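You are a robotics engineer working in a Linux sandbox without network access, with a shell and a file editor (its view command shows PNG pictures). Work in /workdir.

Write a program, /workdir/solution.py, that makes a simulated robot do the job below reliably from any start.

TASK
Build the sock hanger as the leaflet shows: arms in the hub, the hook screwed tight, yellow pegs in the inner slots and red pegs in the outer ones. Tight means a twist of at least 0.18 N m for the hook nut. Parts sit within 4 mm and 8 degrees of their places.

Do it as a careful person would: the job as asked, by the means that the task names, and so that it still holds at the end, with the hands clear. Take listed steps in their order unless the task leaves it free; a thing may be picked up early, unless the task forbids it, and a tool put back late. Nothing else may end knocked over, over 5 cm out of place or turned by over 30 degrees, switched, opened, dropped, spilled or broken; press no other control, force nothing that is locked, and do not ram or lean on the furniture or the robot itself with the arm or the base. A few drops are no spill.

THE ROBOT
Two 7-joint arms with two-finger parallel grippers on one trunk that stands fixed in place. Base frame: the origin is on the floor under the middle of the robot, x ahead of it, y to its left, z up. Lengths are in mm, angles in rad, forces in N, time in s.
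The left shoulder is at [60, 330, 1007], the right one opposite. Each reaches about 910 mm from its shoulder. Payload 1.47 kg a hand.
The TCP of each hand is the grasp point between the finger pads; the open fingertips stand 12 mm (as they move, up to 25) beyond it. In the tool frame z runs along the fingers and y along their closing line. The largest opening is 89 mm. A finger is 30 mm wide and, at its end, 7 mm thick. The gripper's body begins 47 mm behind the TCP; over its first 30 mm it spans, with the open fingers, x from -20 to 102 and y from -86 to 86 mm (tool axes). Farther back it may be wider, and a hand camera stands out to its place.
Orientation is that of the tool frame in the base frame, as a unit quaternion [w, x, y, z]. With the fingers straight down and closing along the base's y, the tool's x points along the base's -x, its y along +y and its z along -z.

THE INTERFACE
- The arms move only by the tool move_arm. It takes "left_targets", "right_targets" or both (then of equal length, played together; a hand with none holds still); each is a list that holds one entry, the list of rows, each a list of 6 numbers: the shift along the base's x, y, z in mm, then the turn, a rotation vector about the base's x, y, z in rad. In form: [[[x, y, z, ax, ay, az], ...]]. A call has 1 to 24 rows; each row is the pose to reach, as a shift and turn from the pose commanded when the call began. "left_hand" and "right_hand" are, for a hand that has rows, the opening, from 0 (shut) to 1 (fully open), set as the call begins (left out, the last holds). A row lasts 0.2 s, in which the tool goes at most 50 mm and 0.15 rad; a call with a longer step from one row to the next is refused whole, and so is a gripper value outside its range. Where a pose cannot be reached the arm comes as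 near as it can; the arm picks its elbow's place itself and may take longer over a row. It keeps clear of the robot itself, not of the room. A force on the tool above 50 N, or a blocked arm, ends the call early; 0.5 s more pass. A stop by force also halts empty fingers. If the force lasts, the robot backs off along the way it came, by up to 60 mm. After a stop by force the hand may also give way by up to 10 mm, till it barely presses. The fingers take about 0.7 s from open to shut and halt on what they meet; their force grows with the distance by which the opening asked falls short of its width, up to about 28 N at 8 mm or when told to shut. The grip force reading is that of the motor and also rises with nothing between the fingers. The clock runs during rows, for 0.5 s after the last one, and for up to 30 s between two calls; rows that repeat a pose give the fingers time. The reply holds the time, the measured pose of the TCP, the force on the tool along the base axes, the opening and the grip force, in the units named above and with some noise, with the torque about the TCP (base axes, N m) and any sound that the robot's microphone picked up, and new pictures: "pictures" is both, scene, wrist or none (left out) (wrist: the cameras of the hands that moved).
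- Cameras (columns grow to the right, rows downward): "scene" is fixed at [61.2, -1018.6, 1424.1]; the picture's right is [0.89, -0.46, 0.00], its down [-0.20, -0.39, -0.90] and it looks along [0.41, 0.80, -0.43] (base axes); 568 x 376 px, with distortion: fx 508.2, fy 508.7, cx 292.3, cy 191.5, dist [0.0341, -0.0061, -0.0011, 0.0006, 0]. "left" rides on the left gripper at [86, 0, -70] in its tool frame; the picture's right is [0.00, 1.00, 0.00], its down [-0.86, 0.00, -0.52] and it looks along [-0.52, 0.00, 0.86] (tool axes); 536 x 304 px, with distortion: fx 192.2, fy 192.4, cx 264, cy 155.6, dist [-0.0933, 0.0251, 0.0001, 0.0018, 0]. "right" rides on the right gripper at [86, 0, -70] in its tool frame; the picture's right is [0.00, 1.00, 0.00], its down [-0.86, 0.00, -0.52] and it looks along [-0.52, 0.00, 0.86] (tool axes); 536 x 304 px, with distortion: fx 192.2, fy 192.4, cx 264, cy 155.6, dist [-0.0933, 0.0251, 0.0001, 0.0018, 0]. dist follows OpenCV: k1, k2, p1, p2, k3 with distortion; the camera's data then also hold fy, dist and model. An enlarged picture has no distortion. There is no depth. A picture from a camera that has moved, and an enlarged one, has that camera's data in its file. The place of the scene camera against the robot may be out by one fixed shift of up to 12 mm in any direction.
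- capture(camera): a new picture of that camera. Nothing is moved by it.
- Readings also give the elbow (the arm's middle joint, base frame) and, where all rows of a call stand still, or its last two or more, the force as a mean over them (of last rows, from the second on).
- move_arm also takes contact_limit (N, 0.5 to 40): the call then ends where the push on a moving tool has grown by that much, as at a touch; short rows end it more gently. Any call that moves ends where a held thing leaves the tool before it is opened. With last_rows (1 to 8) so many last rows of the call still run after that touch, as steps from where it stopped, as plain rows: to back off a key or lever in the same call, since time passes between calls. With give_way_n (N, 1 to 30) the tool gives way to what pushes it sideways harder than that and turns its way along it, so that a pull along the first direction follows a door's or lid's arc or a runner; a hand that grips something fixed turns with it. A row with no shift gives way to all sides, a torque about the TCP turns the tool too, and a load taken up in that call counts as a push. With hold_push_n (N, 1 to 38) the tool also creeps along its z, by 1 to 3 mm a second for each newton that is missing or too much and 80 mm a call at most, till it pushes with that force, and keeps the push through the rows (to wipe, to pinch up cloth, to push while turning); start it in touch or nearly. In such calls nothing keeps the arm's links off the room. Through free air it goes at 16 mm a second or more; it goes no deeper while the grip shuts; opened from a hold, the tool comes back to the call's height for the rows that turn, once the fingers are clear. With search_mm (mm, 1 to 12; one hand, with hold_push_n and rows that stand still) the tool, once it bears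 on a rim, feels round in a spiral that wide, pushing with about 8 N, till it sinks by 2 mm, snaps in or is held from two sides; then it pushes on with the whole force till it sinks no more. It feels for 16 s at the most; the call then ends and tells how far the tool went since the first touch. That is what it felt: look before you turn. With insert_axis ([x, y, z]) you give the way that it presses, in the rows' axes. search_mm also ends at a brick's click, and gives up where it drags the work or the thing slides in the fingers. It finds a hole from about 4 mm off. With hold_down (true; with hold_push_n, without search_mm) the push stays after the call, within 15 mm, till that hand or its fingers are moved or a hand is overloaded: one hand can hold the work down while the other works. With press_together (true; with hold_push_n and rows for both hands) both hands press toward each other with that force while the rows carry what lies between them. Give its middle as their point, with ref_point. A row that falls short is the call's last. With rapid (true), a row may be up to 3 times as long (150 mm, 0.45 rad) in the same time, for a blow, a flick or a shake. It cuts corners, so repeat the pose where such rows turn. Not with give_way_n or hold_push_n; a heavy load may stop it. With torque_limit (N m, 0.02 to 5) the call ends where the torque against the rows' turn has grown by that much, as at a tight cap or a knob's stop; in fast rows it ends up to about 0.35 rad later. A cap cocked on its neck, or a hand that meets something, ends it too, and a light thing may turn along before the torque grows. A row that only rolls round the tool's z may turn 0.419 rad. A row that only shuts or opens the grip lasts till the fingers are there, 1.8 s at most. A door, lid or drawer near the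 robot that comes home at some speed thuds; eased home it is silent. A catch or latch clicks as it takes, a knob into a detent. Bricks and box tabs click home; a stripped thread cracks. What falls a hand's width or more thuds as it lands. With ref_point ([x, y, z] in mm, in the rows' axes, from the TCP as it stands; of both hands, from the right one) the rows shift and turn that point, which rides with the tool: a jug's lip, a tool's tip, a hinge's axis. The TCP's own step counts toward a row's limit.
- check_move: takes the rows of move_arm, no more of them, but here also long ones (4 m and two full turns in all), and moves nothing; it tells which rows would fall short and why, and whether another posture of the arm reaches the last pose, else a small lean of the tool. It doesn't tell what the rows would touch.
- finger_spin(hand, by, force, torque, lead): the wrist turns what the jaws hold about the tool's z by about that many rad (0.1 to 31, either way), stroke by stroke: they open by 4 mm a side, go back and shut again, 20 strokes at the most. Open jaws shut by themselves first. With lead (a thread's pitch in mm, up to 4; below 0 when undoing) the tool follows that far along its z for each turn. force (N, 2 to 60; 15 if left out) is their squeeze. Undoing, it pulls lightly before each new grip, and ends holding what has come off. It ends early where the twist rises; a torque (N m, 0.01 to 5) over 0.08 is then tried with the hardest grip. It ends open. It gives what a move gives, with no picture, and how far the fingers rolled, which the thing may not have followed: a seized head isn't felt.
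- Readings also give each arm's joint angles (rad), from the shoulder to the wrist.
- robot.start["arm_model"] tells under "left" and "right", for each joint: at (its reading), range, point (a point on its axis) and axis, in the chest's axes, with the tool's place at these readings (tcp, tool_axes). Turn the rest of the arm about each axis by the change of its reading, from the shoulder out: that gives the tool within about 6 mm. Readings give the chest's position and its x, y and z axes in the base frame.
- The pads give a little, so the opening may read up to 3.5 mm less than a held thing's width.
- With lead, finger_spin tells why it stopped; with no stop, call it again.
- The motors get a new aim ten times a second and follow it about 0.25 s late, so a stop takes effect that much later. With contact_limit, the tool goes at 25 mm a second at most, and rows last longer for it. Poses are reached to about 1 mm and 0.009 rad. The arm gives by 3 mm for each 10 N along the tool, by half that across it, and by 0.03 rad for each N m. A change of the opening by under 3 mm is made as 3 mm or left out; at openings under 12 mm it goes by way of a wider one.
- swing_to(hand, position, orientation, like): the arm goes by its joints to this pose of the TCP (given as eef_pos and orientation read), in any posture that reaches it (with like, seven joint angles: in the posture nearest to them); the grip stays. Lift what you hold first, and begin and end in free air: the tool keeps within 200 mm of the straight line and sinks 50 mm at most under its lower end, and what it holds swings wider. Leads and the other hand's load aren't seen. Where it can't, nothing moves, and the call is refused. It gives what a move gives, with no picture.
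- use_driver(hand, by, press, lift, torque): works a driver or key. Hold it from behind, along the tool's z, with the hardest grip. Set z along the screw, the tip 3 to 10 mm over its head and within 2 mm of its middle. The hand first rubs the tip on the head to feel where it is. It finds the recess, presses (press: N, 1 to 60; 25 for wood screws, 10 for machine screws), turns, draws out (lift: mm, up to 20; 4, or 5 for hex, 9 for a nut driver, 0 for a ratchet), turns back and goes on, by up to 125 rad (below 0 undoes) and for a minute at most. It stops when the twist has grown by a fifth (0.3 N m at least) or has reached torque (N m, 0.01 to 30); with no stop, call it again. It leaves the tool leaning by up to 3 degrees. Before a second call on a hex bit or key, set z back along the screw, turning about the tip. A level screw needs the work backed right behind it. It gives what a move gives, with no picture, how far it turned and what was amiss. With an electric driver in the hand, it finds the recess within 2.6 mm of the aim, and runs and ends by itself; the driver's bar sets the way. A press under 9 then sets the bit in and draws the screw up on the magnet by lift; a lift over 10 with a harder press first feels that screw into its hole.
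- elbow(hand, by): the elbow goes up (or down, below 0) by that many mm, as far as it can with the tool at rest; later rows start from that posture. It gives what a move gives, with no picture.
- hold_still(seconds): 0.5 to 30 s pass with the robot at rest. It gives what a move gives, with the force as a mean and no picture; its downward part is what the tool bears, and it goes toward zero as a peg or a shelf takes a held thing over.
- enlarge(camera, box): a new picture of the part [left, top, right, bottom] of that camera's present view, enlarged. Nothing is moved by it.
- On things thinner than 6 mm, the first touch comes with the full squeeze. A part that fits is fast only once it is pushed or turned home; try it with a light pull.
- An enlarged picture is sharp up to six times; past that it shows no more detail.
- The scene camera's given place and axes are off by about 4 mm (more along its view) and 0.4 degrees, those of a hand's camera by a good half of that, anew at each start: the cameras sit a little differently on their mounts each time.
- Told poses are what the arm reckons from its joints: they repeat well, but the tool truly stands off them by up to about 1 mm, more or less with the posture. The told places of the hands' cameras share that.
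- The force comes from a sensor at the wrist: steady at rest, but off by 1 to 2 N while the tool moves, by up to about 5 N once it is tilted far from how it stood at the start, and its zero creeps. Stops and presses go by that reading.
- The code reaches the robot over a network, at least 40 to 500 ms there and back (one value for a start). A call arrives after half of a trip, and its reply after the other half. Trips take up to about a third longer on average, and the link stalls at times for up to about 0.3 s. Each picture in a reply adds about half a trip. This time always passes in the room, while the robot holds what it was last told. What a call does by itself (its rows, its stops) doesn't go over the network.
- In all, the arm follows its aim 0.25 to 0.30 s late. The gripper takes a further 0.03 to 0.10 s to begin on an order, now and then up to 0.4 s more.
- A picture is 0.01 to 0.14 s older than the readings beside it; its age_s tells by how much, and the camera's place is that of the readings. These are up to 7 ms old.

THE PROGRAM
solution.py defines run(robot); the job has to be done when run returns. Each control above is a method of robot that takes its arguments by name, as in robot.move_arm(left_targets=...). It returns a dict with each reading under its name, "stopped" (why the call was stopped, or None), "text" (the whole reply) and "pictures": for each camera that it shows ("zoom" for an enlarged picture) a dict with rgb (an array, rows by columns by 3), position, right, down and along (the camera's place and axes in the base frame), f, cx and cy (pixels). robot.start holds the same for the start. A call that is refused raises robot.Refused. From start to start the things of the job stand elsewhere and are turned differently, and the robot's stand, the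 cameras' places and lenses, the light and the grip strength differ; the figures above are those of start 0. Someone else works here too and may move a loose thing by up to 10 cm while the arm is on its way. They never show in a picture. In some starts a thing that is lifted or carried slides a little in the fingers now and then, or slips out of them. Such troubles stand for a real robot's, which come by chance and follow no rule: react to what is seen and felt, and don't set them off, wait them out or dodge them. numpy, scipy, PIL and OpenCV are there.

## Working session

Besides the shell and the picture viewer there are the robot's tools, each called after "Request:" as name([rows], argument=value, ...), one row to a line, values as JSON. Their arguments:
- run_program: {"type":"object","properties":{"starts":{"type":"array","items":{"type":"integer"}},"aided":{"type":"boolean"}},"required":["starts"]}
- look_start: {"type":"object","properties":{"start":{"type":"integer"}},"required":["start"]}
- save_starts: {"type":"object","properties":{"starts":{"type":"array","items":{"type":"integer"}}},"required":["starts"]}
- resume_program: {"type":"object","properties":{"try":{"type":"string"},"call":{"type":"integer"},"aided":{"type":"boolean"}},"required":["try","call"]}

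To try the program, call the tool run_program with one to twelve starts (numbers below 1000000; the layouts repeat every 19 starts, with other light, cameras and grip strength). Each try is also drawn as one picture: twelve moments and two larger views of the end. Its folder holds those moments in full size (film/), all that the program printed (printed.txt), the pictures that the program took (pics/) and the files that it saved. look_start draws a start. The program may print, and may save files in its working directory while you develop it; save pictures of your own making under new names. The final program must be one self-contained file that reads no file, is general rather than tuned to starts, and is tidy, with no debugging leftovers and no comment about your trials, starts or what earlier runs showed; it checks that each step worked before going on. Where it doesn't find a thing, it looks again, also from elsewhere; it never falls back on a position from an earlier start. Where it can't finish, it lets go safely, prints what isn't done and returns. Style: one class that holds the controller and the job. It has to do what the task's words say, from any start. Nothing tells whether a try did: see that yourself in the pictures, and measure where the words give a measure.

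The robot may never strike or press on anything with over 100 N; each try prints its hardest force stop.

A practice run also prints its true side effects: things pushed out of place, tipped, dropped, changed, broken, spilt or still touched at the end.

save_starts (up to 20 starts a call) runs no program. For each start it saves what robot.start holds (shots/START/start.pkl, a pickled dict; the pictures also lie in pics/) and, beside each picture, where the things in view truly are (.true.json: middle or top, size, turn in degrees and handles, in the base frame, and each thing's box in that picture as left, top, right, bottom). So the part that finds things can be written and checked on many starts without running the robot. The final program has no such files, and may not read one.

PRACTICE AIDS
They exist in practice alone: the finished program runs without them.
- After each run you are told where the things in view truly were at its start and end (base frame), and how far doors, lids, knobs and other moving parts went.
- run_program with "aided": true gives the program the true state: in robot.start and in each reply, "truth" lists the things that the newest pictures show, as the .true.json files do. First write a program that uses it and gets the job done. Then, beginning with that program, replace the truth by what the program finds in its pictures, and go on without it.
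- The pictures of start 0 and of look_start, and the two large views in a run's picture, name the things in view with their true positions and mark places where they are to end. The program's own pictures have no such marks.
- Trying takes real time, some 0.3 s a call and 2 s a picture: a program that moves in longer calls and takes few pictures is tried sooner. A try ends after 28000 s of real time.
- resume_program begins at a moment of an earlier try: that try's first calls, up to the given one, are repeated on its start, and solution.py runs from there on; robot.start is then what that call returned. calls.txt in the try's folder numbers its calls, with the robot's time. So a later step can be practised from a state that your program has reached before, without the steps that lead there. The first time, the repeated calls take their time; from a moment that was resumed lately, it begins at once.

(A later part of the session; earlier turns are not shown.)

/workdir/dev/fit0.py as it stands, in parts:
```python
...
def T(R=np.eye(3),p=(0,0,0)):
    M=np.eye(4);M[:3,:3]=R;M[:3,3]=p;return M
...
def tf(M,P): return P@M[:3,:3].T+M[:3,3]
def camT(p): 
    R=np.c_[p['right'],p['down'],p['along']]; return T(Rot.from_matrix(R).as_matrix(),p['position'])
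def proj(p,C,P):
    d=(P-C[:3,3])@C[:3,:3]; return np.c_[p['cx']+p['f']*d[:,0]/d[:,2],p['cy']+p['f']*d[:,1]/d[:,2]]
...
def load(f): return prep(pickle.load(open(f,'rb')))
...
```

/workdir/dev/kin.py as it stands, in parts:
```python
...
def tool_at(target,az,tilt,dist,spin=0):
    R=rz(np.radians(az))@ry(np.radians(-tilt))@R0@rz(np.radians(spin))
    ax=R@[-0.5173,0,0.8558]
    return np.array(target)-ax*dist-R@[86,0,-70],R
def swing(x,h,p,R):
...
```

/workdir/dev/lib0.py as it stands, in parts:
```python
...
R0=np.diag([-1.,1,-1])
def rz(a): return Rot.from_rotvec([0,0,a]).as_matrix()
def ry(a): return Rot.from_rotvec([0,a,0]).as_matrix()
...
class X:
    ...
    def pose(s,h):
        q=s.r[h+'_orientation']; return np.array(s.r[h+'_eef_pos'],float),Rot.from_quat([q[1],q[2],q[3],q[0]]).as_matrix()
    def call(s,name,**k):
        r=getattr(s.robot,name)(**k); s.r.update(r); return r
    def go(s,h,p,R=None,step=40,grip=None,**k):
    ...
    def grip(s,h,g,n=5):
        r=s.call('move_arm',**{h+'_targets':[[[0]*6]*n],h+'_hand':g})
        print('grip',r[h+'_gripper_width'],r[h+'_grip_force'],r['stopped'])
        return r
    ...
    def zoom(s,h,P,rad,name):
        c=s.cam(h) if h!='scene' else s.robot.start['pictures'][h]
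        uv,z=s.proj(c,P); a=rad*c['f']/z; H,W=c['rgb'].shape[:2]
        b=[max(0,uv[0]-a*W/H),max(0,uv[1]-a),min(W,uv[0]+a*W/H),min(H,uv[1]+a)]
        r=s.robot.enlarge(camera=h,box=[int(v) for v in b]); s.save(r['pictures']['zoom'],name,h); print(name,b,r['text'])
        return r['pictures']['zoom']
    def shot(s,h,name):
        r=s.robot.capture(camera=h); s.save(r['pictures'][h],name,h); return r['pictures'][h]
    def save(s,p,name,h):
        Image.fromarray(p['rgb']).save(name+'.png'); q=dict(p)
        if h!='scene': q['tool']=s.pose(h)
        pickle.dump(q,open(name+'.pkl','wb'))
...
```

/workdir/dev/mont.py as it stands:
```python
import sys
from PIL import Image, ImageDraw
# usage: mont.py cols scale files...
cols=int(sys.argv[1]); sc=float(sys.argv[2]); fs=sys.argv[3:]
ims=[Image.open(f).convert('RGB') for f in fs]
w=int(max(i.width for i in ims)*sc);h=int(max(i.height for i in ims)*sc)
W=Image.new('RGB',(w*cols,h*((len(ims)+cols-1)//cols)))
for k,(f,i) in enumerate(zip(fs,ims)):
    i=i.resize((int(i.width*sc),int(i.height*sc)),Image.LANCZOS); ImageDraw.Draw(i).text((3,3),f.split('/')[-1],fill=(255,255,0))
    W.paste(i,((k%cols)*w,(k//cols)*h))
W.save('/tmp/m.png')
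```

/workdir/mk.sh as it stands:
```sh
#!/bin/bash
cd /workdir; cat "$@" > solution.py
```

Request:
run_program(starts=[5], aided=true)

```text
start 5: the program ran to its end; ended at 79 s after 55 calls; force stops 0; side effects: sh yellow0 is still touched; picture: runs/006_start5/film.png
truly, at the start (base frame, mm): sock hanger hub middle [660.0, 143.0, 798.0], turned 151.0 degrees; hanger arm middle [473.0, 304.0, 752.0], turned -150.0 degrees; hanger peg middle [486.0, -247.0, 784.0], turned -91.0 degrees; hanger peg middle [488.0, -143.0, 784.0], turned -91.0 degrees; hanger arm middle [646.0, 383.0, 756.0], turned 167.0 degrees; hanger peg middle [561.0, -301.0, 784.0], turned -91.0 degrees; hanger peg middle [486.0, -299.0, 784.0], turned -91.0 degrees; hanger arm middle [418.0, 449.0, 751.0], turned -91.0 degrees; hanger peg middle [562.0, -197.0, 784.0], turned -91.0 degrees; hanger peg middle [561.0, -249.0, 784.0], turned -91.0 degrees; hanger arm middle [676.0, 511.0, 755.0], turned 46.0 degrees; hanger peg middle [487.0, -195.0, 784.0], turned -91.0 degrees; hanger peg middle [563.0, -145.0, 784.0], turned -91.0 degrees; hook nut middle [609.0, -127.0, 773.0], turned 103.0 degrees; hanger peg board middle [577.0, -223.0, 758.0], turned -91.0 degrees
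truly, at the end (base frame, mm): sock hanger hub middle [581.0, 143.0, 798.0], turned -168.0 degrees; hanger arm middle [473.0, 304.0, 752.0], turned -150.0 degrees; hanger peg middle [450.0, -62.0, 951.0], turned -90.0 degrees; hanger peg middle [488.0, -143.0, 784.0], turned -91.0 degrees; hanger arm middle [646.0, 383.0, 756.0], turned 167.0 degrees; hanger peg middle [560.0, -301.0, 784.0], turned -91.0 degrees; hanger peg middle [485.0, -299.0, 784.0], turned -91.0 degrees; hanger arm middle [418.0, 449.0, 751.0], turned -91.0 degrees; hanger peg middle [562.0, -197.0, 784.0], turned -91.0 degrees; hanger peg middle [561.0, -249.0, 784.0], turned -91.0 degrees; hanger arm middle [676.0, 511.0, 755.0], turned 46.0 degrees; hanger peg middle [487.0, -195.0, 784.0], turned -91.0 degrees; hanger peg middle [563.0, -145.0, 784.0], turned -91.0 degrees; hook nut middle [609.0, -126.0, 774.0], turned 96.0 degrees; hanger peg board middle [576.0, -223.0, 758.0], turned -91.0 degrees; yellow plug middle [774.0, -217.0, 754.0], turned -90.0 degrees
   -0.29 -0.    1.96  0.    1.47  0.  ] 0.0 q [-0.003, -0.291, 0.002, 1.957, 0.0, 1.478, -0.002] 55.5
grip 40.0 0.0 None
swing right [ 486. -247.  900.] err [ 0.6 -0.4 -0.3] [-2.83  0.02 -2.35] None want [ 0.19 -0.03 -0.    2.28  0.    0.89  1.78] 0.0 q [0.11, -0.031, 0.082, 2.281, 0.002, 0.892, 1.78] 63.0
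go right [ 486. -247.  832.] err [-0.4  0.7 -0.6] [-2.83  0.02 -2.35] None F [0.0, 0.4, 0.2] q [0.112, 0.096, 0.084, 2.356, -0.016, 0.689, 1.796]
pegpre [np.float64(144.20339124343957), np.float64(139.92171687011714), np.float64(382.40954968693154), np.float64(275.02371718135134)] 2.11 times; it has an f, cx and cy of its own
grip 16.0 28.4 None
pegheld [np.float64(145.54018136524945), np.float64(139.27236290977302), np.float64(380.7839869750746), np.float64(272.69422280788285)] 2.14 times; it has an f, cx and cy of its own
go right [ 486. -247.  920.] err [-0.4  0.3 -0.6] [-5.66  0.05  0.48] None F [0.0, 0.5, 0.4] q [0.11, -0.061, 0.086, 2.253, 0.0, 0.951, 1.782]
pegheld2 [np.float64(145.5434772614341), np.float64(107.64826878397609), np.float64(382.46232347224645), np.float64(242.02015170951142)] 2.15 times; it has an f, cx and cy of its own
swing right [ 450.  -60. 1000.] err [0.2 0.7 0.4] [-2. -2.  2.] None want [ 0.61 -0.   -0.    1.95 -0.    1.2   0.61] 0.0 q [0.33, -0.003, 0.278, 1.948, -0.002, 1.197, 0.607] 72.5
swing left [450.     5.7  992.21] err [-0.1  -0.2  -0.71] [1.27 1.39 2.46] None want [ 0.39 -0.07 -0.    2.31  1.32  0.96  1.08] 0.0 q [0.309, -0.068, 0.075, 2.313, 1.325, 0.962, 1.086] 74.9
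pegside0 [np.float64(168.21652115984838), np.float64(102.18486803740501), np.float64(359.75980413869513), np.float64(210.8213568910793)] 2.72 times; it has an f, cx and cy of its own
(array([ 450.4,  -60. , 1000.4]), array([[ 1., -0.,  0.],
       [-0., -1., -0.],
       [ 0.,  0., -1.]]))
swing right [ 450.  -60. 1000.] err [-0.2  0.   0.2] [-1.41 -4.24 -1.41] None want [ 0.61 -0.   -0.    1.95 -0.    1.2   2.18] 0.0 q [0.328, -0.007, 0.279, 1.953, -0.002, 1.194, 2.18] 77.8
swing left [450.     5.7  992.21] err [-0.2  -0.    0.19] [ 2.5  -1.23  0.7 ] None want [ 0.39 -0.07 -0.    2.31  1.32  0.96  1.08] 0.0 q [0.309, -0.07, 0.075, 2.313, 1.325, 0.962, 1.086] 78.7
pegside1 [np.float64(168.48861267706138), np.float64(101.33553046863257), np.float64(359.75614659248606), np.float64(209.81562433111225)] 2.72 times; it has an f, cx and cy of its own
(array([ 449.9,  -60.1, 1000.1]), array([[-0., -1.,  0.],
       [-1., -0., -0.],
       [ 0., -0., -1.]]))
```

```bash
cd /workdir/runs/006_start5; grep -E "^swing|^refu|^go|^grip|^\[" printed.txt | cut -c1-135 | head -36; python3 ../../dev/mont.py 3 1.1 fing100.png fing045.png fing000.png side.png sidew.png pegpre.png pegheld.png pegheld2.png pegside0.png pegside1.png
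```

```text
swing left [ 450  330 1100] err [-0.4  0.3 -0.3] [-2. -4. -2.] None want [-0.   -0.29 -0.    1.96  0.    1.47  0.  ] 0.0 q [0.024, -0.2
swing right [ 430.  -20. 1000.] err [ 0.5 -0.6 -0.5] [0. 0. 0.] None want [ 0.19  0.06 -0.    2.46  1.73  1.46 -2.53] 0.0 q [0.356, 0.0
refused it found no way there; nothing moved (array([ 1.04,  1.02, -0.42,  0.05, -0.06,  2.46,  2.22]), np.float64(65.19357595238262))
grip 88.8 0.2 None
grip 62.0 0.0 None
grip 40.0 0.2 None
grip 22.0 0.1 None
grip 10.8 0.1 None
grip 0.0 22.6 None
grip 22.0 0.1 None
swing right [ 430.  -20. 1000.] err [ 0.3 -0.7  0.5] [0.   4.24 1.41] None want [ 0.16  0.59 -0.    2.18 -1.42 -1.51 -1.21] 0.0 q [-0.9
swing right [ 400 -300 1050] err [-0.5  0.2 -0.3] [2. 2. 2.] None want [ 0.18 -0.47 -0.07  2.25 -0.03  1.36 -3.  ] 5.4 q [0.194, -0.473
grip 88.8 0.0 None
swing left [660. 143. 924.] err [-0.2 -0.3 -0.8] [4.37 0.93 0.66] None want [ 0.3   0.58 -0.    1.36 -0.    1.2  -0.2 ] 0.0 q [0.302, 0
go left [660. 143. 884.] err [ 1.1 -0.1  2.2] [-4.37 -0.93  0.66] None F [0.0, 0.3, 0.1] q [0.295, 0.613, 0.007, 1.421, 0.0, 1.105, -0.
go left [660. 143. 884.] err [-1.2  0.2 -1.3] [-4.37 -0.93  0.66] None F [0.1, 0.3, 0.0] q [0.295, 0.609, 0.009, 1.438, 0.0, 1.093, -0.
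go left [660. 143. 884.] err [ 0.1 -0.1  0.1] [ 3.87 -1.    0.66] None F [0.1, 0.2, 0.0] q [0.3, 0.613, 0.005, 1.426, -0.007, 1.101, -0
go left [660. 143. 884.] err [-0.1 -0.1 -0.1] [ 3.87 -1.    0.66] None F [0.1, 0.2, -0.1] q [0.3, 0.613, 0.005, 1.426, -0.007, 1.101, -
go left [660. 143. 884.] err [-0.1  0.  -0.2] [-4.37 -0.93 -7.59] None F [0.1, 0.2, -0.1] q [0.293, 0.613, 0.01, 1.429, 0.0, 1.098, -0.
go left [660. 143. 879.] err [0.4 0.5 0.7] [3.44 5.31 0.66] None F [0.0, 0.2, 0.1] q [0.298, 0.625, 0.005, 1.419, -0.005, 1.105, -0.201
go left [660. 143. 874.] err [ 0.2 -0.4  0. ] [-4.37 -0.93  0.66] None F [0.3, 0.3, 0.1] q [0.295, 0.623, 0.009, 1.44, 0.0, 1.075, -0.2
go left [660. 143. 869.] err [-0.5 -0.2 -0.4] [ 3.87 -1.    0.66] None F [-0.1, 0.2, 0.2] q [0.3, 0.627, 0.005, 1.45, -0.007, 1.063, -0
go left [660. 143. 846.] err [0.7 1.  0. ] [-5.81  1.5   0.66] None F [-0.1, 0.1, -0.2] q [0.291, 0.656, 0.009, 1.47, -0.002, 1.016, -0
grip 56.0 27.5 None
[-0.22, -0.45, 2.79]
go left [660. 143. 859.] err [-0.1 -0.1 -1.6] [-3.37  2.94  0.66] None F [0.0, 0.7, -1.4] q [0.293, 0.642, 0.01, 1.456, -0.003, 1.044, 
[0.2, 0.27, -1.58]
go left [580. 143. 859.] err [-0.4 -0.2  0.2] [-2.38  3.79  0.51] None F [-0.4, -0.6, -1.7] q [0.435, 0.391, -0.099, 1.85, 0.052, 0.904
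go left [580. 143. 844.] err [ 1.3 -0.5  3. ] [1.99 0.19 2.5 ] None F [-1.3, 0.5, 4.0] q [0.436, 0.415, -0.099, 1.855, 0.051, 0.874, 0.
grip 88.5 0.0 None
go left [581.2 142.4 997. ] err [-1.3  0.6 -3.1] [ 0.2  -1.99 -0.  ] None F [0.1, 0.2, -0.4] q [0.433, 0.264, -0.101, 1.632, 0.026, 1.2
swing left [ 450  330 1100] err [0.1 0.3 0.8] [ 2.  2. -2.] None want [-0.   -0.29 -0.    1.96  0.    1.47  0.  ] 0.0 q [-0.003, -0.291
grip 40.0 0.0 None
swing right [ 486. -247.  900.] err [ 0.6 -0.4 -0.3] [-2.83  0.02 -2.35] None want [ 0.19 -0.03 -0.    2.28  0.    0.89  1.78] 0.0 q [0
go right [ 486. -247.  832.] err [-0.4  0.7 -0.6] [-2.83  0.02 -2.35] None F [0.0, 0.4, 0.2] q [0.112, 0.096, 0.084, 2.356, -0.016, 0.6
grip 16.0 28.4 None
```

View /tmp/m.png

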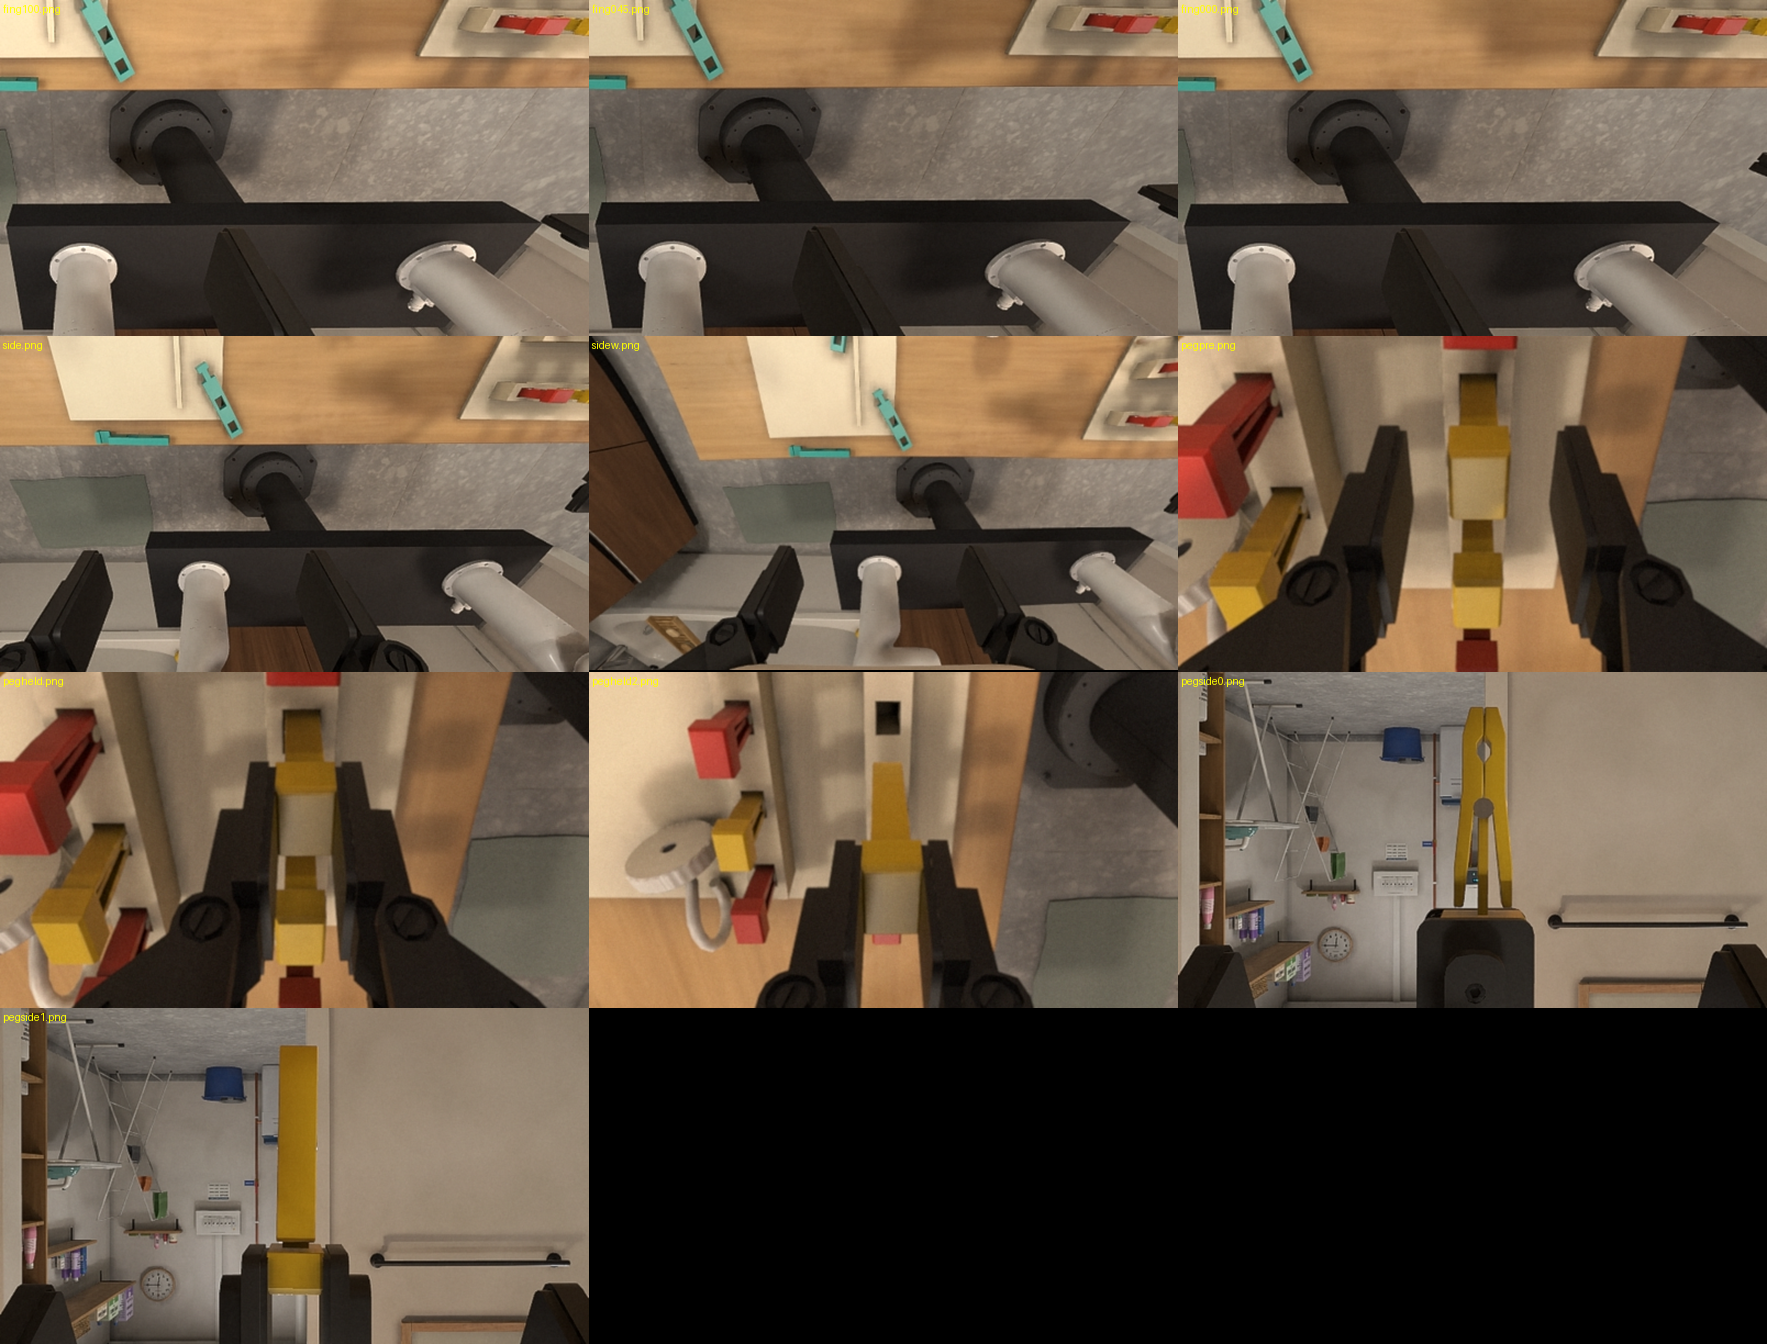

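```bash
cd /workdir; cat > dev/e4.py <<'E'
def run(robot):
    x=X(robot)
    h='left'
    C=np.array([450,200,1000.]); R=rz(2.5)@R0
    swing(x,h,C,R)
    rng=np.random.default_rng(0)
    cp,cR=C.copy(),R.copy()
    def mv(d,w,n,settle=0,**k):
        nonlocal cp,cR
        rows=[list(np.r_[d,w]*min(1,(i+1)/n)) for i in range(n+settle)]
        r=x.call('move_arm',left_targets=[rows],**k); cp=cp+d; cR=Rot.from_rotvec(w).as_matrix()@cR
        p,Rm=x.pose(h); e1=(p-cp,Rot.from_matrix(Rm@cR.T).as_rotvec()*1000)
        r=x.call('hold_still',seconds=1)
        p,Rm=x.pose(h); print('mv',np.array(d),np.array(w)*1000,n,settle,'|',*e1,'|',p-cp,Rot.from_matrix(Rm@cR.T).as_rotvec()*1000)
    z=np.zeros(3)
    for i in range(5): mv(rng.normal(size=3)*20,rng.normal(size=3)*.05,3)
    for i in range(5): mv(rng.normal(size=3)*20,rng.normal(size=3)*.05,3,2)
    for i in range(4): mv(np.array([0,0,-10.]),z,2,1)
    for i in range(4): mv(np.array([0,0,10.]),z,1,0,contact_limit=5)
    for i in range(8): mv(np.array([.3,0,0]),z,1,1)
    for i in range(8): mv(z,np.array([.002,0,0]),1,1)
    Rr=rz(np.radians(90))@ry(np.radians(-90))@R0@rz(np.pi)
    C=np.array([430,-20,1050.])
    swing(x,'left',[400,330,1150],rz(np.pi)@R0)
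    swing(x,'right',C,Rr)
    p,Rl=tool_at(C+[0,-45,0],-90,0,250); swing(x,'left',p,Rl)
    for g in(1,.7,.45,.25,0):
        x.grip('right',g,1); x.zoom('left',C+[0,-45,0],90,f'fing{int(g*100):03d}'); print(x.pose('right'))
    x.grip('right',.25,1)
    x.go('right',C,Rr@rz(np.pi/2))
    x.zoom('left',C+[0,-75,0],125,'side');x.shot('left','sidew'); print(x.pose('right'))
    x.zoom('scene',C+[0,-75,0],200,'sides')
    x.go('right',C,Rr@rz(np.pi))
    x.zoom('left',C+[0,-75,0],125,'side2')
E
./mk.sh dev/lib0.py dev/kin.py dev/e4.py
```

```text
(no output)
```

Request:
run_program(starts=[6])

```text
start 6: the program ran to its end; ended at 151 s after 89 calls; force stops 0; side effects: none; picture: runs/007_start6/film.png
truly, at the start (base frame, mm): sock hanger hub middle [581.0, 125.0, 798.0], turned -102.0 degrees; hanger arm middle [446.0, 458.0, 750.0], turned 51.0 degrees; hanger peg middle [469.0, -246.0, 784.0], turned -91.0 degrees; hanger peg middle [470.0, -142.0, 784.0], turned -91.0 degrees; hanger arm middle [459.0, 309.0, 755.0], turned -111.0 degrees; hanger peg middle [544.0, -299.0, 784.0], turned -91.0 degrees; hanger peg middle [469.0, -298.0, 784.0], turned -91.0 degrees; hanger arm middle [578.0, 349.0, 758.0], turned -123.0 degrees; hanger peg middle [545.0, -195.0, 784.0], turned -91.0 degrees; hanger peg middle [544.0, -247.0, 784.0], turned -91.0 degrees; hanger arm middle [661.0, 327.0, 756.0], turned 78.0 degrees; hanger peg middle [470.0, -194.0, 784.0], turned -91.0 degrees; hanger peg middle [545.0, -143.0, 784.0], turned -91.0 degrees; hook nut middle [674.0, -128.0, 773.0], turned -8.0 degrees; hanger peg board middle [560.0, -221.0, 758.0], turned -91.0 degrees; hanger arm board middle [579.0, 378.0, 748.0], turned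 -88.0 degrees
truly, at the end (base frame, mm): sock hanger hub middle [581.0, 125.0, 798.0], turned -102.0 degrees; hanger arm middle [446.0, 458.0, 750.0], turned 51.0 degrees; hanger peg middle [469.0, -246.0, 784.0], turned -91.0 degrees; hanger peg middle [470.0, -142.0, 784.0], turned -91.0 degrees; hanger arm middle [459.0, 309.0, 755.0], turned -111.0 degrees; hanger peg middle [544.0, -299.0, 784.0], turned -91.0 degrees; hanger peg middle [469.0, -298.0, 784.0], turned -91.0 degrees; hanger arm middle [578.0, 349.0, 758.0], turned -123.0 degrees; hanger peg middle [545.0, -195.0, 784.0], turned -91.0 degrees; hanger peg middle [544.0, -247.0, 784.0], turned -91.0 degrees; hanger arm middle [661.0, 327.0, 756.0], turned 78.0 degrees; hanger peg middle [470.0, -194.0, 784.0], turned -91.0 degrees; hanger peg middle [545.0, -143.0, 784.0], turned -91.0 degrees; hook nut middle [674.0, -128.0, 773.0], turned -8.0 degrees; hanger peg board middle [560.0, -221.0, 758.0], turned -91.0 degrees
 0.244, 0.024, 1.072, -0.009, 1.822, 2.335] 129.6
grip 88.8 0.2 None
fing100 [np.float64(141.32878354512098), np.float64(85.71340318006216), np.float64(385.60249012306434), np.float64(224.25669944814942)] 2.09 times; it has an f, cx and cy of its own
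(array([ 429.9,  -20.1, 1049.7]), array([[-0.,  1., -0.],
       [-0.,  0.,  1.],
       [ 1.,  0., -0.]]))
grip 62.1 0.1 None
fing070 [np.float64(141.37030226666806), np.float64(85.69731782146826), np.float64(385.560465812658), np.float64(224.1932314744178)] 2.09 times; it has an f, cx and cy of its own
(array([ 429.9,  -20.1, 1049.8]), array([[-0.,  1., -0.],
       [-0.,  0.,  1.],
       [ 1.,  0., -0.]]))
grip 39.9 0.1 None
fing045 [np.float64(141.37030226666806), np.float64(85.69731782146826), np.float64(385.560465812658), np.float64(224.1932314744178)] 2.09 times; it has an f, cx and cy of its own
(array([ 429.9,  -20.1, 1049.8]), array([[-0.,  1., -0.],
       [-0.,  0.,  1.],
       [ 1.,  0., -0.]]))
grip 21.9 0.1 None
fing025 [np.float64(141.37030226666806), np.float64(85.69731782146826), np.float64(385.560465812658), np.float64(224.1932314744178)] 2.09 times; it has an f, cx and cy of its own
(array([ 429.9,  -20.1, 1049.8]), array([[-0.,  1., -0.],
       [-0.,  0.,  1.],
       [ 1.,  0., -0.]]))
grip 0.0 23.0 None
fing000 [np.float64(141.37030226666806), np.float64(85.69731782146826), np.float64(385.560465812658), np.float64(224.1932314744178)] 2.09 times; it has an f, cx and cy of its own
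(array([ 429.9,  -20.1, 1049.8]), array([[-0.,  1., -0.],
       [-0.,  0.,  1.],
       [ 1.,  0., -0.]]))
grip 21.9 0.0 None
go right [ 430.  -20. 1050.] err [-0.1  0.   0.1] [0.   0.   2.83] None F [0.3, -0.2, 0.0] q [0.232, -0.061, -0.035, 2.449, 1.71, 1.438, -0.826]
side [np.float64(103.9445953134213), np.float64(83.00345625414353), np.float64(423.1722794378633), np.float64(264.05796366800615)] 1.55 times; it has an f, cx and cy of its own
(array([ 429.9,  -20. , 1050.1]), array([[ 1.,  0., -0.],
       [ 0.,  0.,  1.],
       [ 0., -1.,  0.]]))
sides [np.float64(227.3055117221371), 0, np.float64(518.2377726663195), np.float64(182.01679300592886)] 1.96 times; it has an f, cx and cy of its own
go right [ 430.  -20. 1050.] err [ 0.   0.1 -0.3] [-2.  6.  4.] None F [0.4, -0.7, 0.1] q [0.23, -0.061, -0.033, 2.449, 1.71, 1.436, 0.752]
side2 [np.float64(103.9445953134213), np.float64(83.00345625414353), np.float64(423.1722794378633), np.float64(264.05796366800615)] 1.55 times; it has an f, cx and cy of its own
```

```bash
cd /workdir/runs/007_start6; grep -E "^mv" printed.txt | cut -c1-170 | tr -s ' '; python3 ../../dev/mont.py 3 1.1 fing100.png fing045.png fing000.png side.png sides.png side2.png
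```

```text
mv [ 2.51 -2.64 12.81] [ 5.25 -26.78 18.08] 3 0 | [-0.21 0.04 0.09] [-0.75 2.13 -4.81] | [-0.31 0.24 -0.11] [ 1.74 3.4 -2.87]
mv [ 26.08 18.94 -14.07] [-63.27 -31.16 2.07] 3 0 | [ 0.11 0.1 -0.43] [2.63 4.23 0.37] | [ 0.11 0.2 -0.23] [2.63 4.23 0.37]
mv [-46.5 -4.38 -24.92] [-36.61 -27.21 -15.82] 3 0 | [ 0.31 0.08 -0.12] [ 0.14 -0.53 0.2 ] | [ 0.21 0.08 -0.12] [0.76 1.37 0.14]
mv [ 8.23 20.85 -2.57] [ 68.32 -33.26 17.58] 3 0 | [-0.03 0.03 -0.44] [-0.49 -1.78 1.64] | [ 0.17 -0.07 -0.24] [-0.49 -1.78 1.64]
mv [ 18.07 1.88 -14.87] [-46.09 -22.89 11.01] 3 0 | [ 0.1 0.25 -0.37] [ 1. 1.75 -1.64] | [ 0.4 0.15 -0.27] [ 0.4 -0.15 -1.62]
mv [-20.19 -4.18 -3.18] [27.04 10.73 17.77] 3 2 | [ 0.2 0.33 -0.49] [ 0.39 -0.27 -0.73] | [ 0.3 0.33 -0.59] [ 0.39 -0.27 -0.73]
mv [-13.08 -2.59 15.68] [ 74.67 -62.95 75.7 ] 3 2 | [-0.33 0.22 -0.17] [-2.73 -1.43 -1.22] | [-0.23 0.12 -0.17] [-2.73 -1.43 -1.22]
mv [26.92 15.63 5.29] [-15.7 72.9 98.01] 3 2 | [-0.14 0.2 -0.36] [-1.19 -0.79 0.19] | [-0.34 0.1 -0.36] [-1.61 -2.74 0.12]
mv [36.03 26.3 7.15] [-60.42 -0.22 32.82] 3 2 | [-0.08 0.39 -0.41] [-1.38 0.99 -3.57] | [-0.08 0.29 -0.31] [-1.38 0.99 -3.57]
mv [-25.77 7.9 8.6 ] [ 34.8 -59.21 -33.09] 3 2 | [-0.01 0.09 -0.1 ] [1.44 3.85 0.71] | [ 0.09 0.09 -0.1 ] [1.44 3.85 0.71]
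mv [ 0. 0. -10.] [0. 0. 0.] 2 1 | [ 0.29 -0.01 -0.7 ] [1.44 3.85 0.71] | [ 0.29 -0.01 -0.5 ] [1.44 3.85 0.71]
mv [ 0. 0. -10.] [0. 0. 0.] 2 1 | [ 0.09 -0.01 -0.2 ] [1.44 3.85 0.71] | [ 0.09 -0.11 -0.1 ] [1.44 3.85 0.71]
mv [ 0. 0. -10.] [0. 0. 0.] 2 1 | [-0.31 -0.11 -0. ] [1.44 3.85 0.71] | [-0.21 -0.21 0.2 ] [1.44 3.85 0.71]
mv [ 0. 0. -10.] [0. 0. 0.] 2 1 | [-0.11 -0.31 -0. ] [1.44 3.85 0.71] | [-0.01 -0.31 0.2 ] [1.44 3.85 0.71]
mv [ 0. 0. 10.] [0. 0. 0.] 1 0 | [-0.21 -0.21 -0.3 ] [1.44 3.85 0.71] | [-0.31 -0.21 -0.4 ] [1.44 3.85 0.71]
mv [ 0. 0. 10.] [0. 0. 0.] 1 0 | [-0.11 -0.11 0.2 ] [1.44 3.85 0.71] | [-0.11 -0.11 -0. ] [1.44 3.85 0.71]
mv [ 0. 0. 10.] [0. 0. 0.] 1 0 | [-0.11 -0.21 0.5 ] [1.02 1.9 0.66] | [-0.21 -0.21 -0. ] [1.44 3.85 0.71]
mv [ 0. 0. 10.] [0. 0. 0.] 1 0 | [-0.31 -0.11 -0.2 ] [1.44 3.85 0.71] | [-0.31 -0.11 -0.3 ] [1.44 3.85 0.71]
mv [0.3 0. 0. ] [0. 0. 0.] 1 1 | [-0.61 -0.11 -0.3 ] [1.44 3.85 0.71] | [-0.61 -0.11 -0.3 ] [1.44 3.85 0.71]
mv [0.3 0. 0. ] [0. 0. 0.] 1 1 | [-0.91 -0.11 -0.3 ] [1.44 3.85 0.71] | [-0.91 -0.11 -0.3 ] [1.44 3.85 0.71]
mv [0.3 0. 0. ] [0. 0. 0.] 1 1 | [ 0.29 -0.41 -0.7 ] [1.44 3.85 0.71] | [ 0.19 -0.41 -0.7 ] [1.44 3.85 0.71]
mv [0.3 0. 0. ] [0. 0. 0.] 1 1 | [-0.11 -0.41 -0.7 ] [1.44 3.85 0.71] | [-0.11 -0.41 -0.7 ] [1.44 3.85 0.71]
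mv [0.3 0. 0. ] [0. 0. 0.] 1 1 | [-0.41 -0.41 -0.7 ] [1.44 3.85 0.71] | [-0.41 -0.41 -0.7 ] [1.44 3.85 0.71]
mv [0.3 0. 0. ] [0. 0. 0.] 1 1 | [-0.71 -0.41 -0.7 ] [1.44 3.85 0.71] | [-0.71 -0.41 -0.7 ] [1.44 3.85 0.71]
mv [0.3 0. 0. ] [0. 0. 0.] 1 1 | [-0.11 0.09 -0.5 ] [1.44 3.85 0.71] | [-0.11 0.09 -0.5 ] [1.44 3.85 0.71]
mv [0.3 0. 0. ] [0. 0. 0.] 1 1 | [-0.51 0.09 -0.5 ] [1.44 3.85 0.71] | [-0.41 0.09 -0.5 ] [1.44 3.85 0.71]
mv [0. 0. 0.] [2. 0. 0.] 1 1 | [-0.51 0.09 -0.5 ] [-0.56 3.85 0.71] | [-0.51 0.09 -0.5 ] [-0.56 3.85 0.71]
mv [0. 0. 0.] [2. 0. 0.] 1 1 | [-0.41 0.09 -0.5 ] [-2.56 3.85 0.72] | [-0.41 0.09 -0.5 ] [-2.56 3.85 0.72]
mv [0. 0. 0.] [2. 0. 0.] 1 1 | [-0.41 0.09 -0.5 ] [-4.56 3.85 0.72] | [-0.41 0.09 -0.5 ] [-4.56 3.85 0.72]
mv [0. 0. 0.] [2. 0. 0.] 1 1 | [-0.41 0.09 -0.5 ] [-6.56 3.85 0.73] | [-0.41 0.09 -0.5 ] [-6.56 3.85 0.73]
mv [0. 0. 0.] [2. 0. 0.] 1 1 | [-0.61 0.09 -0.5 ] [-2.2 -3.74 3.14] | [-0.51 -0.01 -0.5 ] [-2.2 -3.74 3.14]
mv [0. 0. 0.] [2. 0. 0.] 1 1 | [-0.51 0.09 -0.5 ] [-4.2 -3.75 3.14] | [-0.51 -0.01 -0.5 ] [-4.2 -3.75 3.14]
mv [0. 0. 0.] [2. 0. 0.] 1 1 | [-0.41 -0.11 -0.5 ] [1.49 2.84 1.96] | [-0.51 -0.01 -0.5 ] [1.49 2.84 1.96]
mv [0. 0. 0.] [2. 0. 0.] 1 1 | [-0.51 -0.01 -0.5 ] [-0.51 2.84 1.96] | [-0.51 -0.01 -0.5 ] [-0.51 2.84 1.96]
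```

View /tmp/m.png

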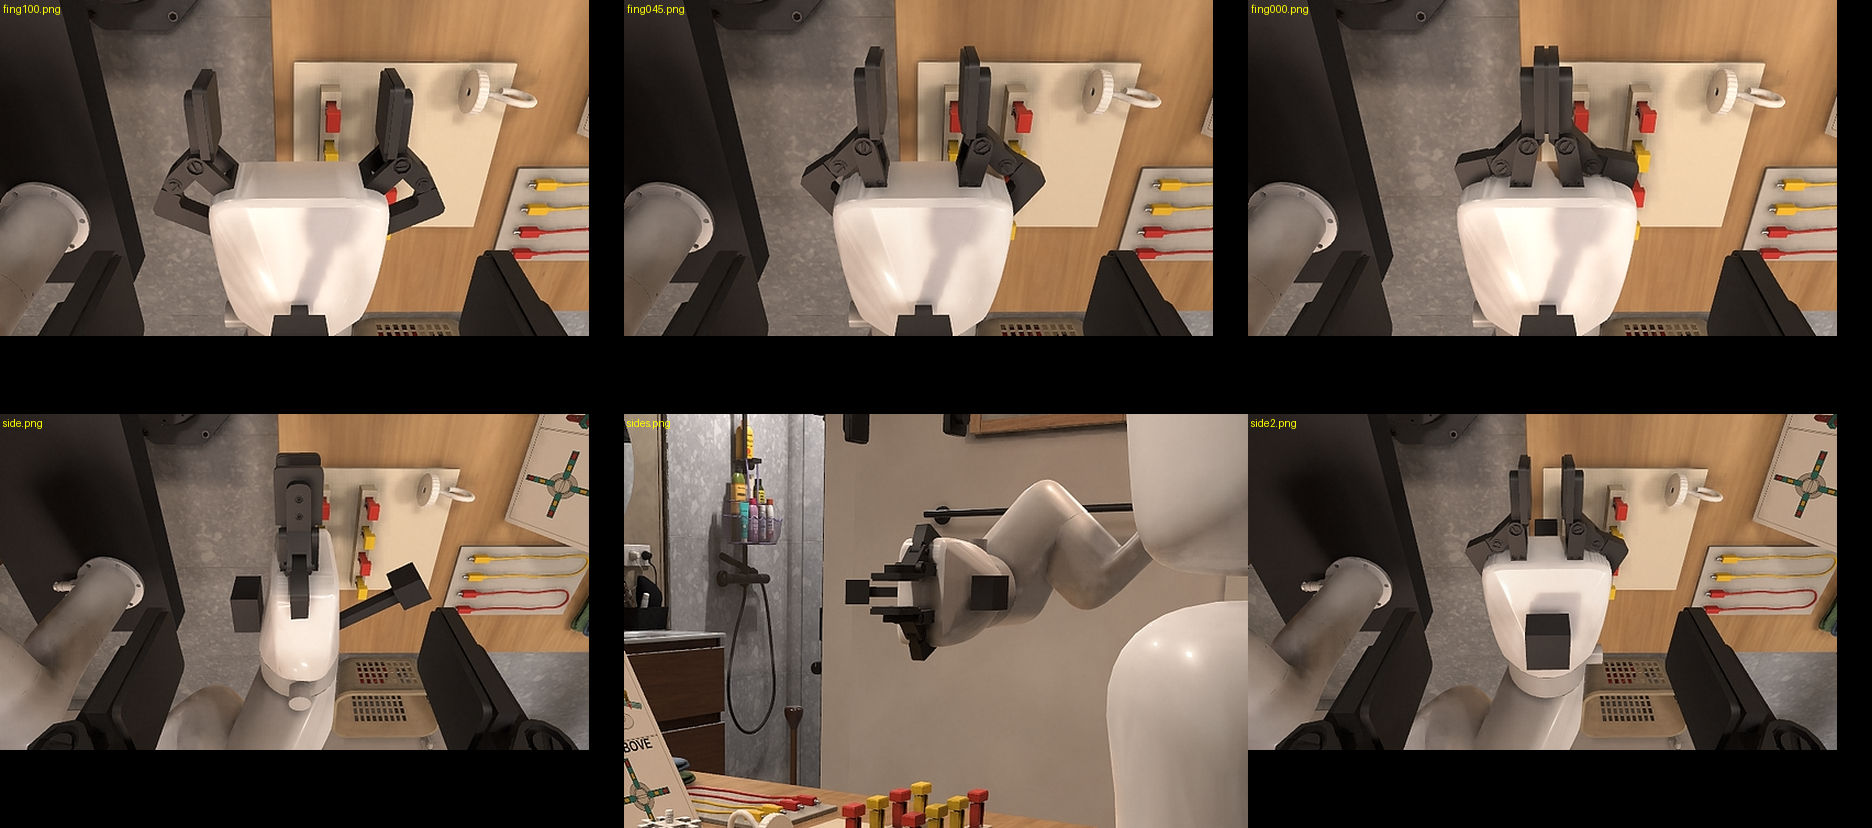

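```bash
cd /workdir; cat > /tmp/g.py <<'E'
exec(open('dev/fit0.py').read())
from PIL import Image, ImageDraw
def ortho(f,Mtool,ax1,ax2,off,r1,r2,name,sc=4):
    p=load(f);C=camT(p)
    a,b=np.meshgrid(np.arange(r1[0],r1[1],1/sc),np.arange(r2[0],r2[1],1/sc))
    P=np.array(off)+a.reshape(-1,1)*ax1+b.reshape(-1,1)*ax2
    u=proj(p,C,tf(Mtool,P)).reshape(*a.shape,2).astype(np.float32)
    im=cv2.remap(p['rgb'],u[...,0],u[...,1],cv2.INTER_CUBIC); im=(255*(im/255.)**.7).astype(np.uint8)
    im=Image.fromarray(im);d=ImageDraw.Draw(im,'RGBA')
    st=10 if sc>=3 else 20
    for v in range(r1[0],r1[1],st): d.line([((v-r1[0])*sc,0),((v-r1[0])*sc,im.height)],fill=(0,255,255,70));d.text(((v-r1[0])*sc+1,14),str(v),fill=(0,0,255))
    for v in range(r2[0],r2[1],st): d.line([(0,(v-r2[0])*sc),(im.width,(v-r2[0])*sc)],fill=(0,255,255,70));d.text((0,(v-r2[0])*sc),str(v),fill=(0,0,255))
    im.save(f'/tmp/{name}.png')
X,Y,Z=np.eye(3)
if __name__=='__main__':
    M=T(np.array([[0,1,0],[0,0,1],[1,0,0.]]),[429.9,-20.1,1049.8])
    for g in('100','045','000'): ortho(f'runs/007_start6/fing{g}.pkl',M,Y,Z,[14,0,0],(-100,100),(-110,40),'f'+g,3)
    M=T(np.array([[1,0,0],[0,0,1],[0,-1,0.]]),[429.9,-20.1,1050.1])
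    ortho('runs/007_start6/side.pkl',M,X,Z,[0,-12,0],(-80,120),(-180,40),'fs',2.5)
    ortho('runs/006_start5/pegside0.pkl',T(np.diag([1,-1,-1.]),[450.4,-60,1000.4]),X,Z,[0,-5,0],(-30,30),(0,90),'p0',6)
    ortho('runs/006_start5/pegside1.pkl',T(np.array([[0,-1,0],[-1,0,0],[0,0,-1.]]),[449.9,-60.1,1000.1]),Y,Z,[-7,0,0],(-30,30),(0,90),'p1',6)
E
python3 /tmp/g.py; python3 dev/mont.py 3 1 /tmp/f100.png /tmp/f045.png /tmp/f000.png /tmp/fs.png /tmp/p0.png /tmp/p1.png
```

```text
(no output)
```

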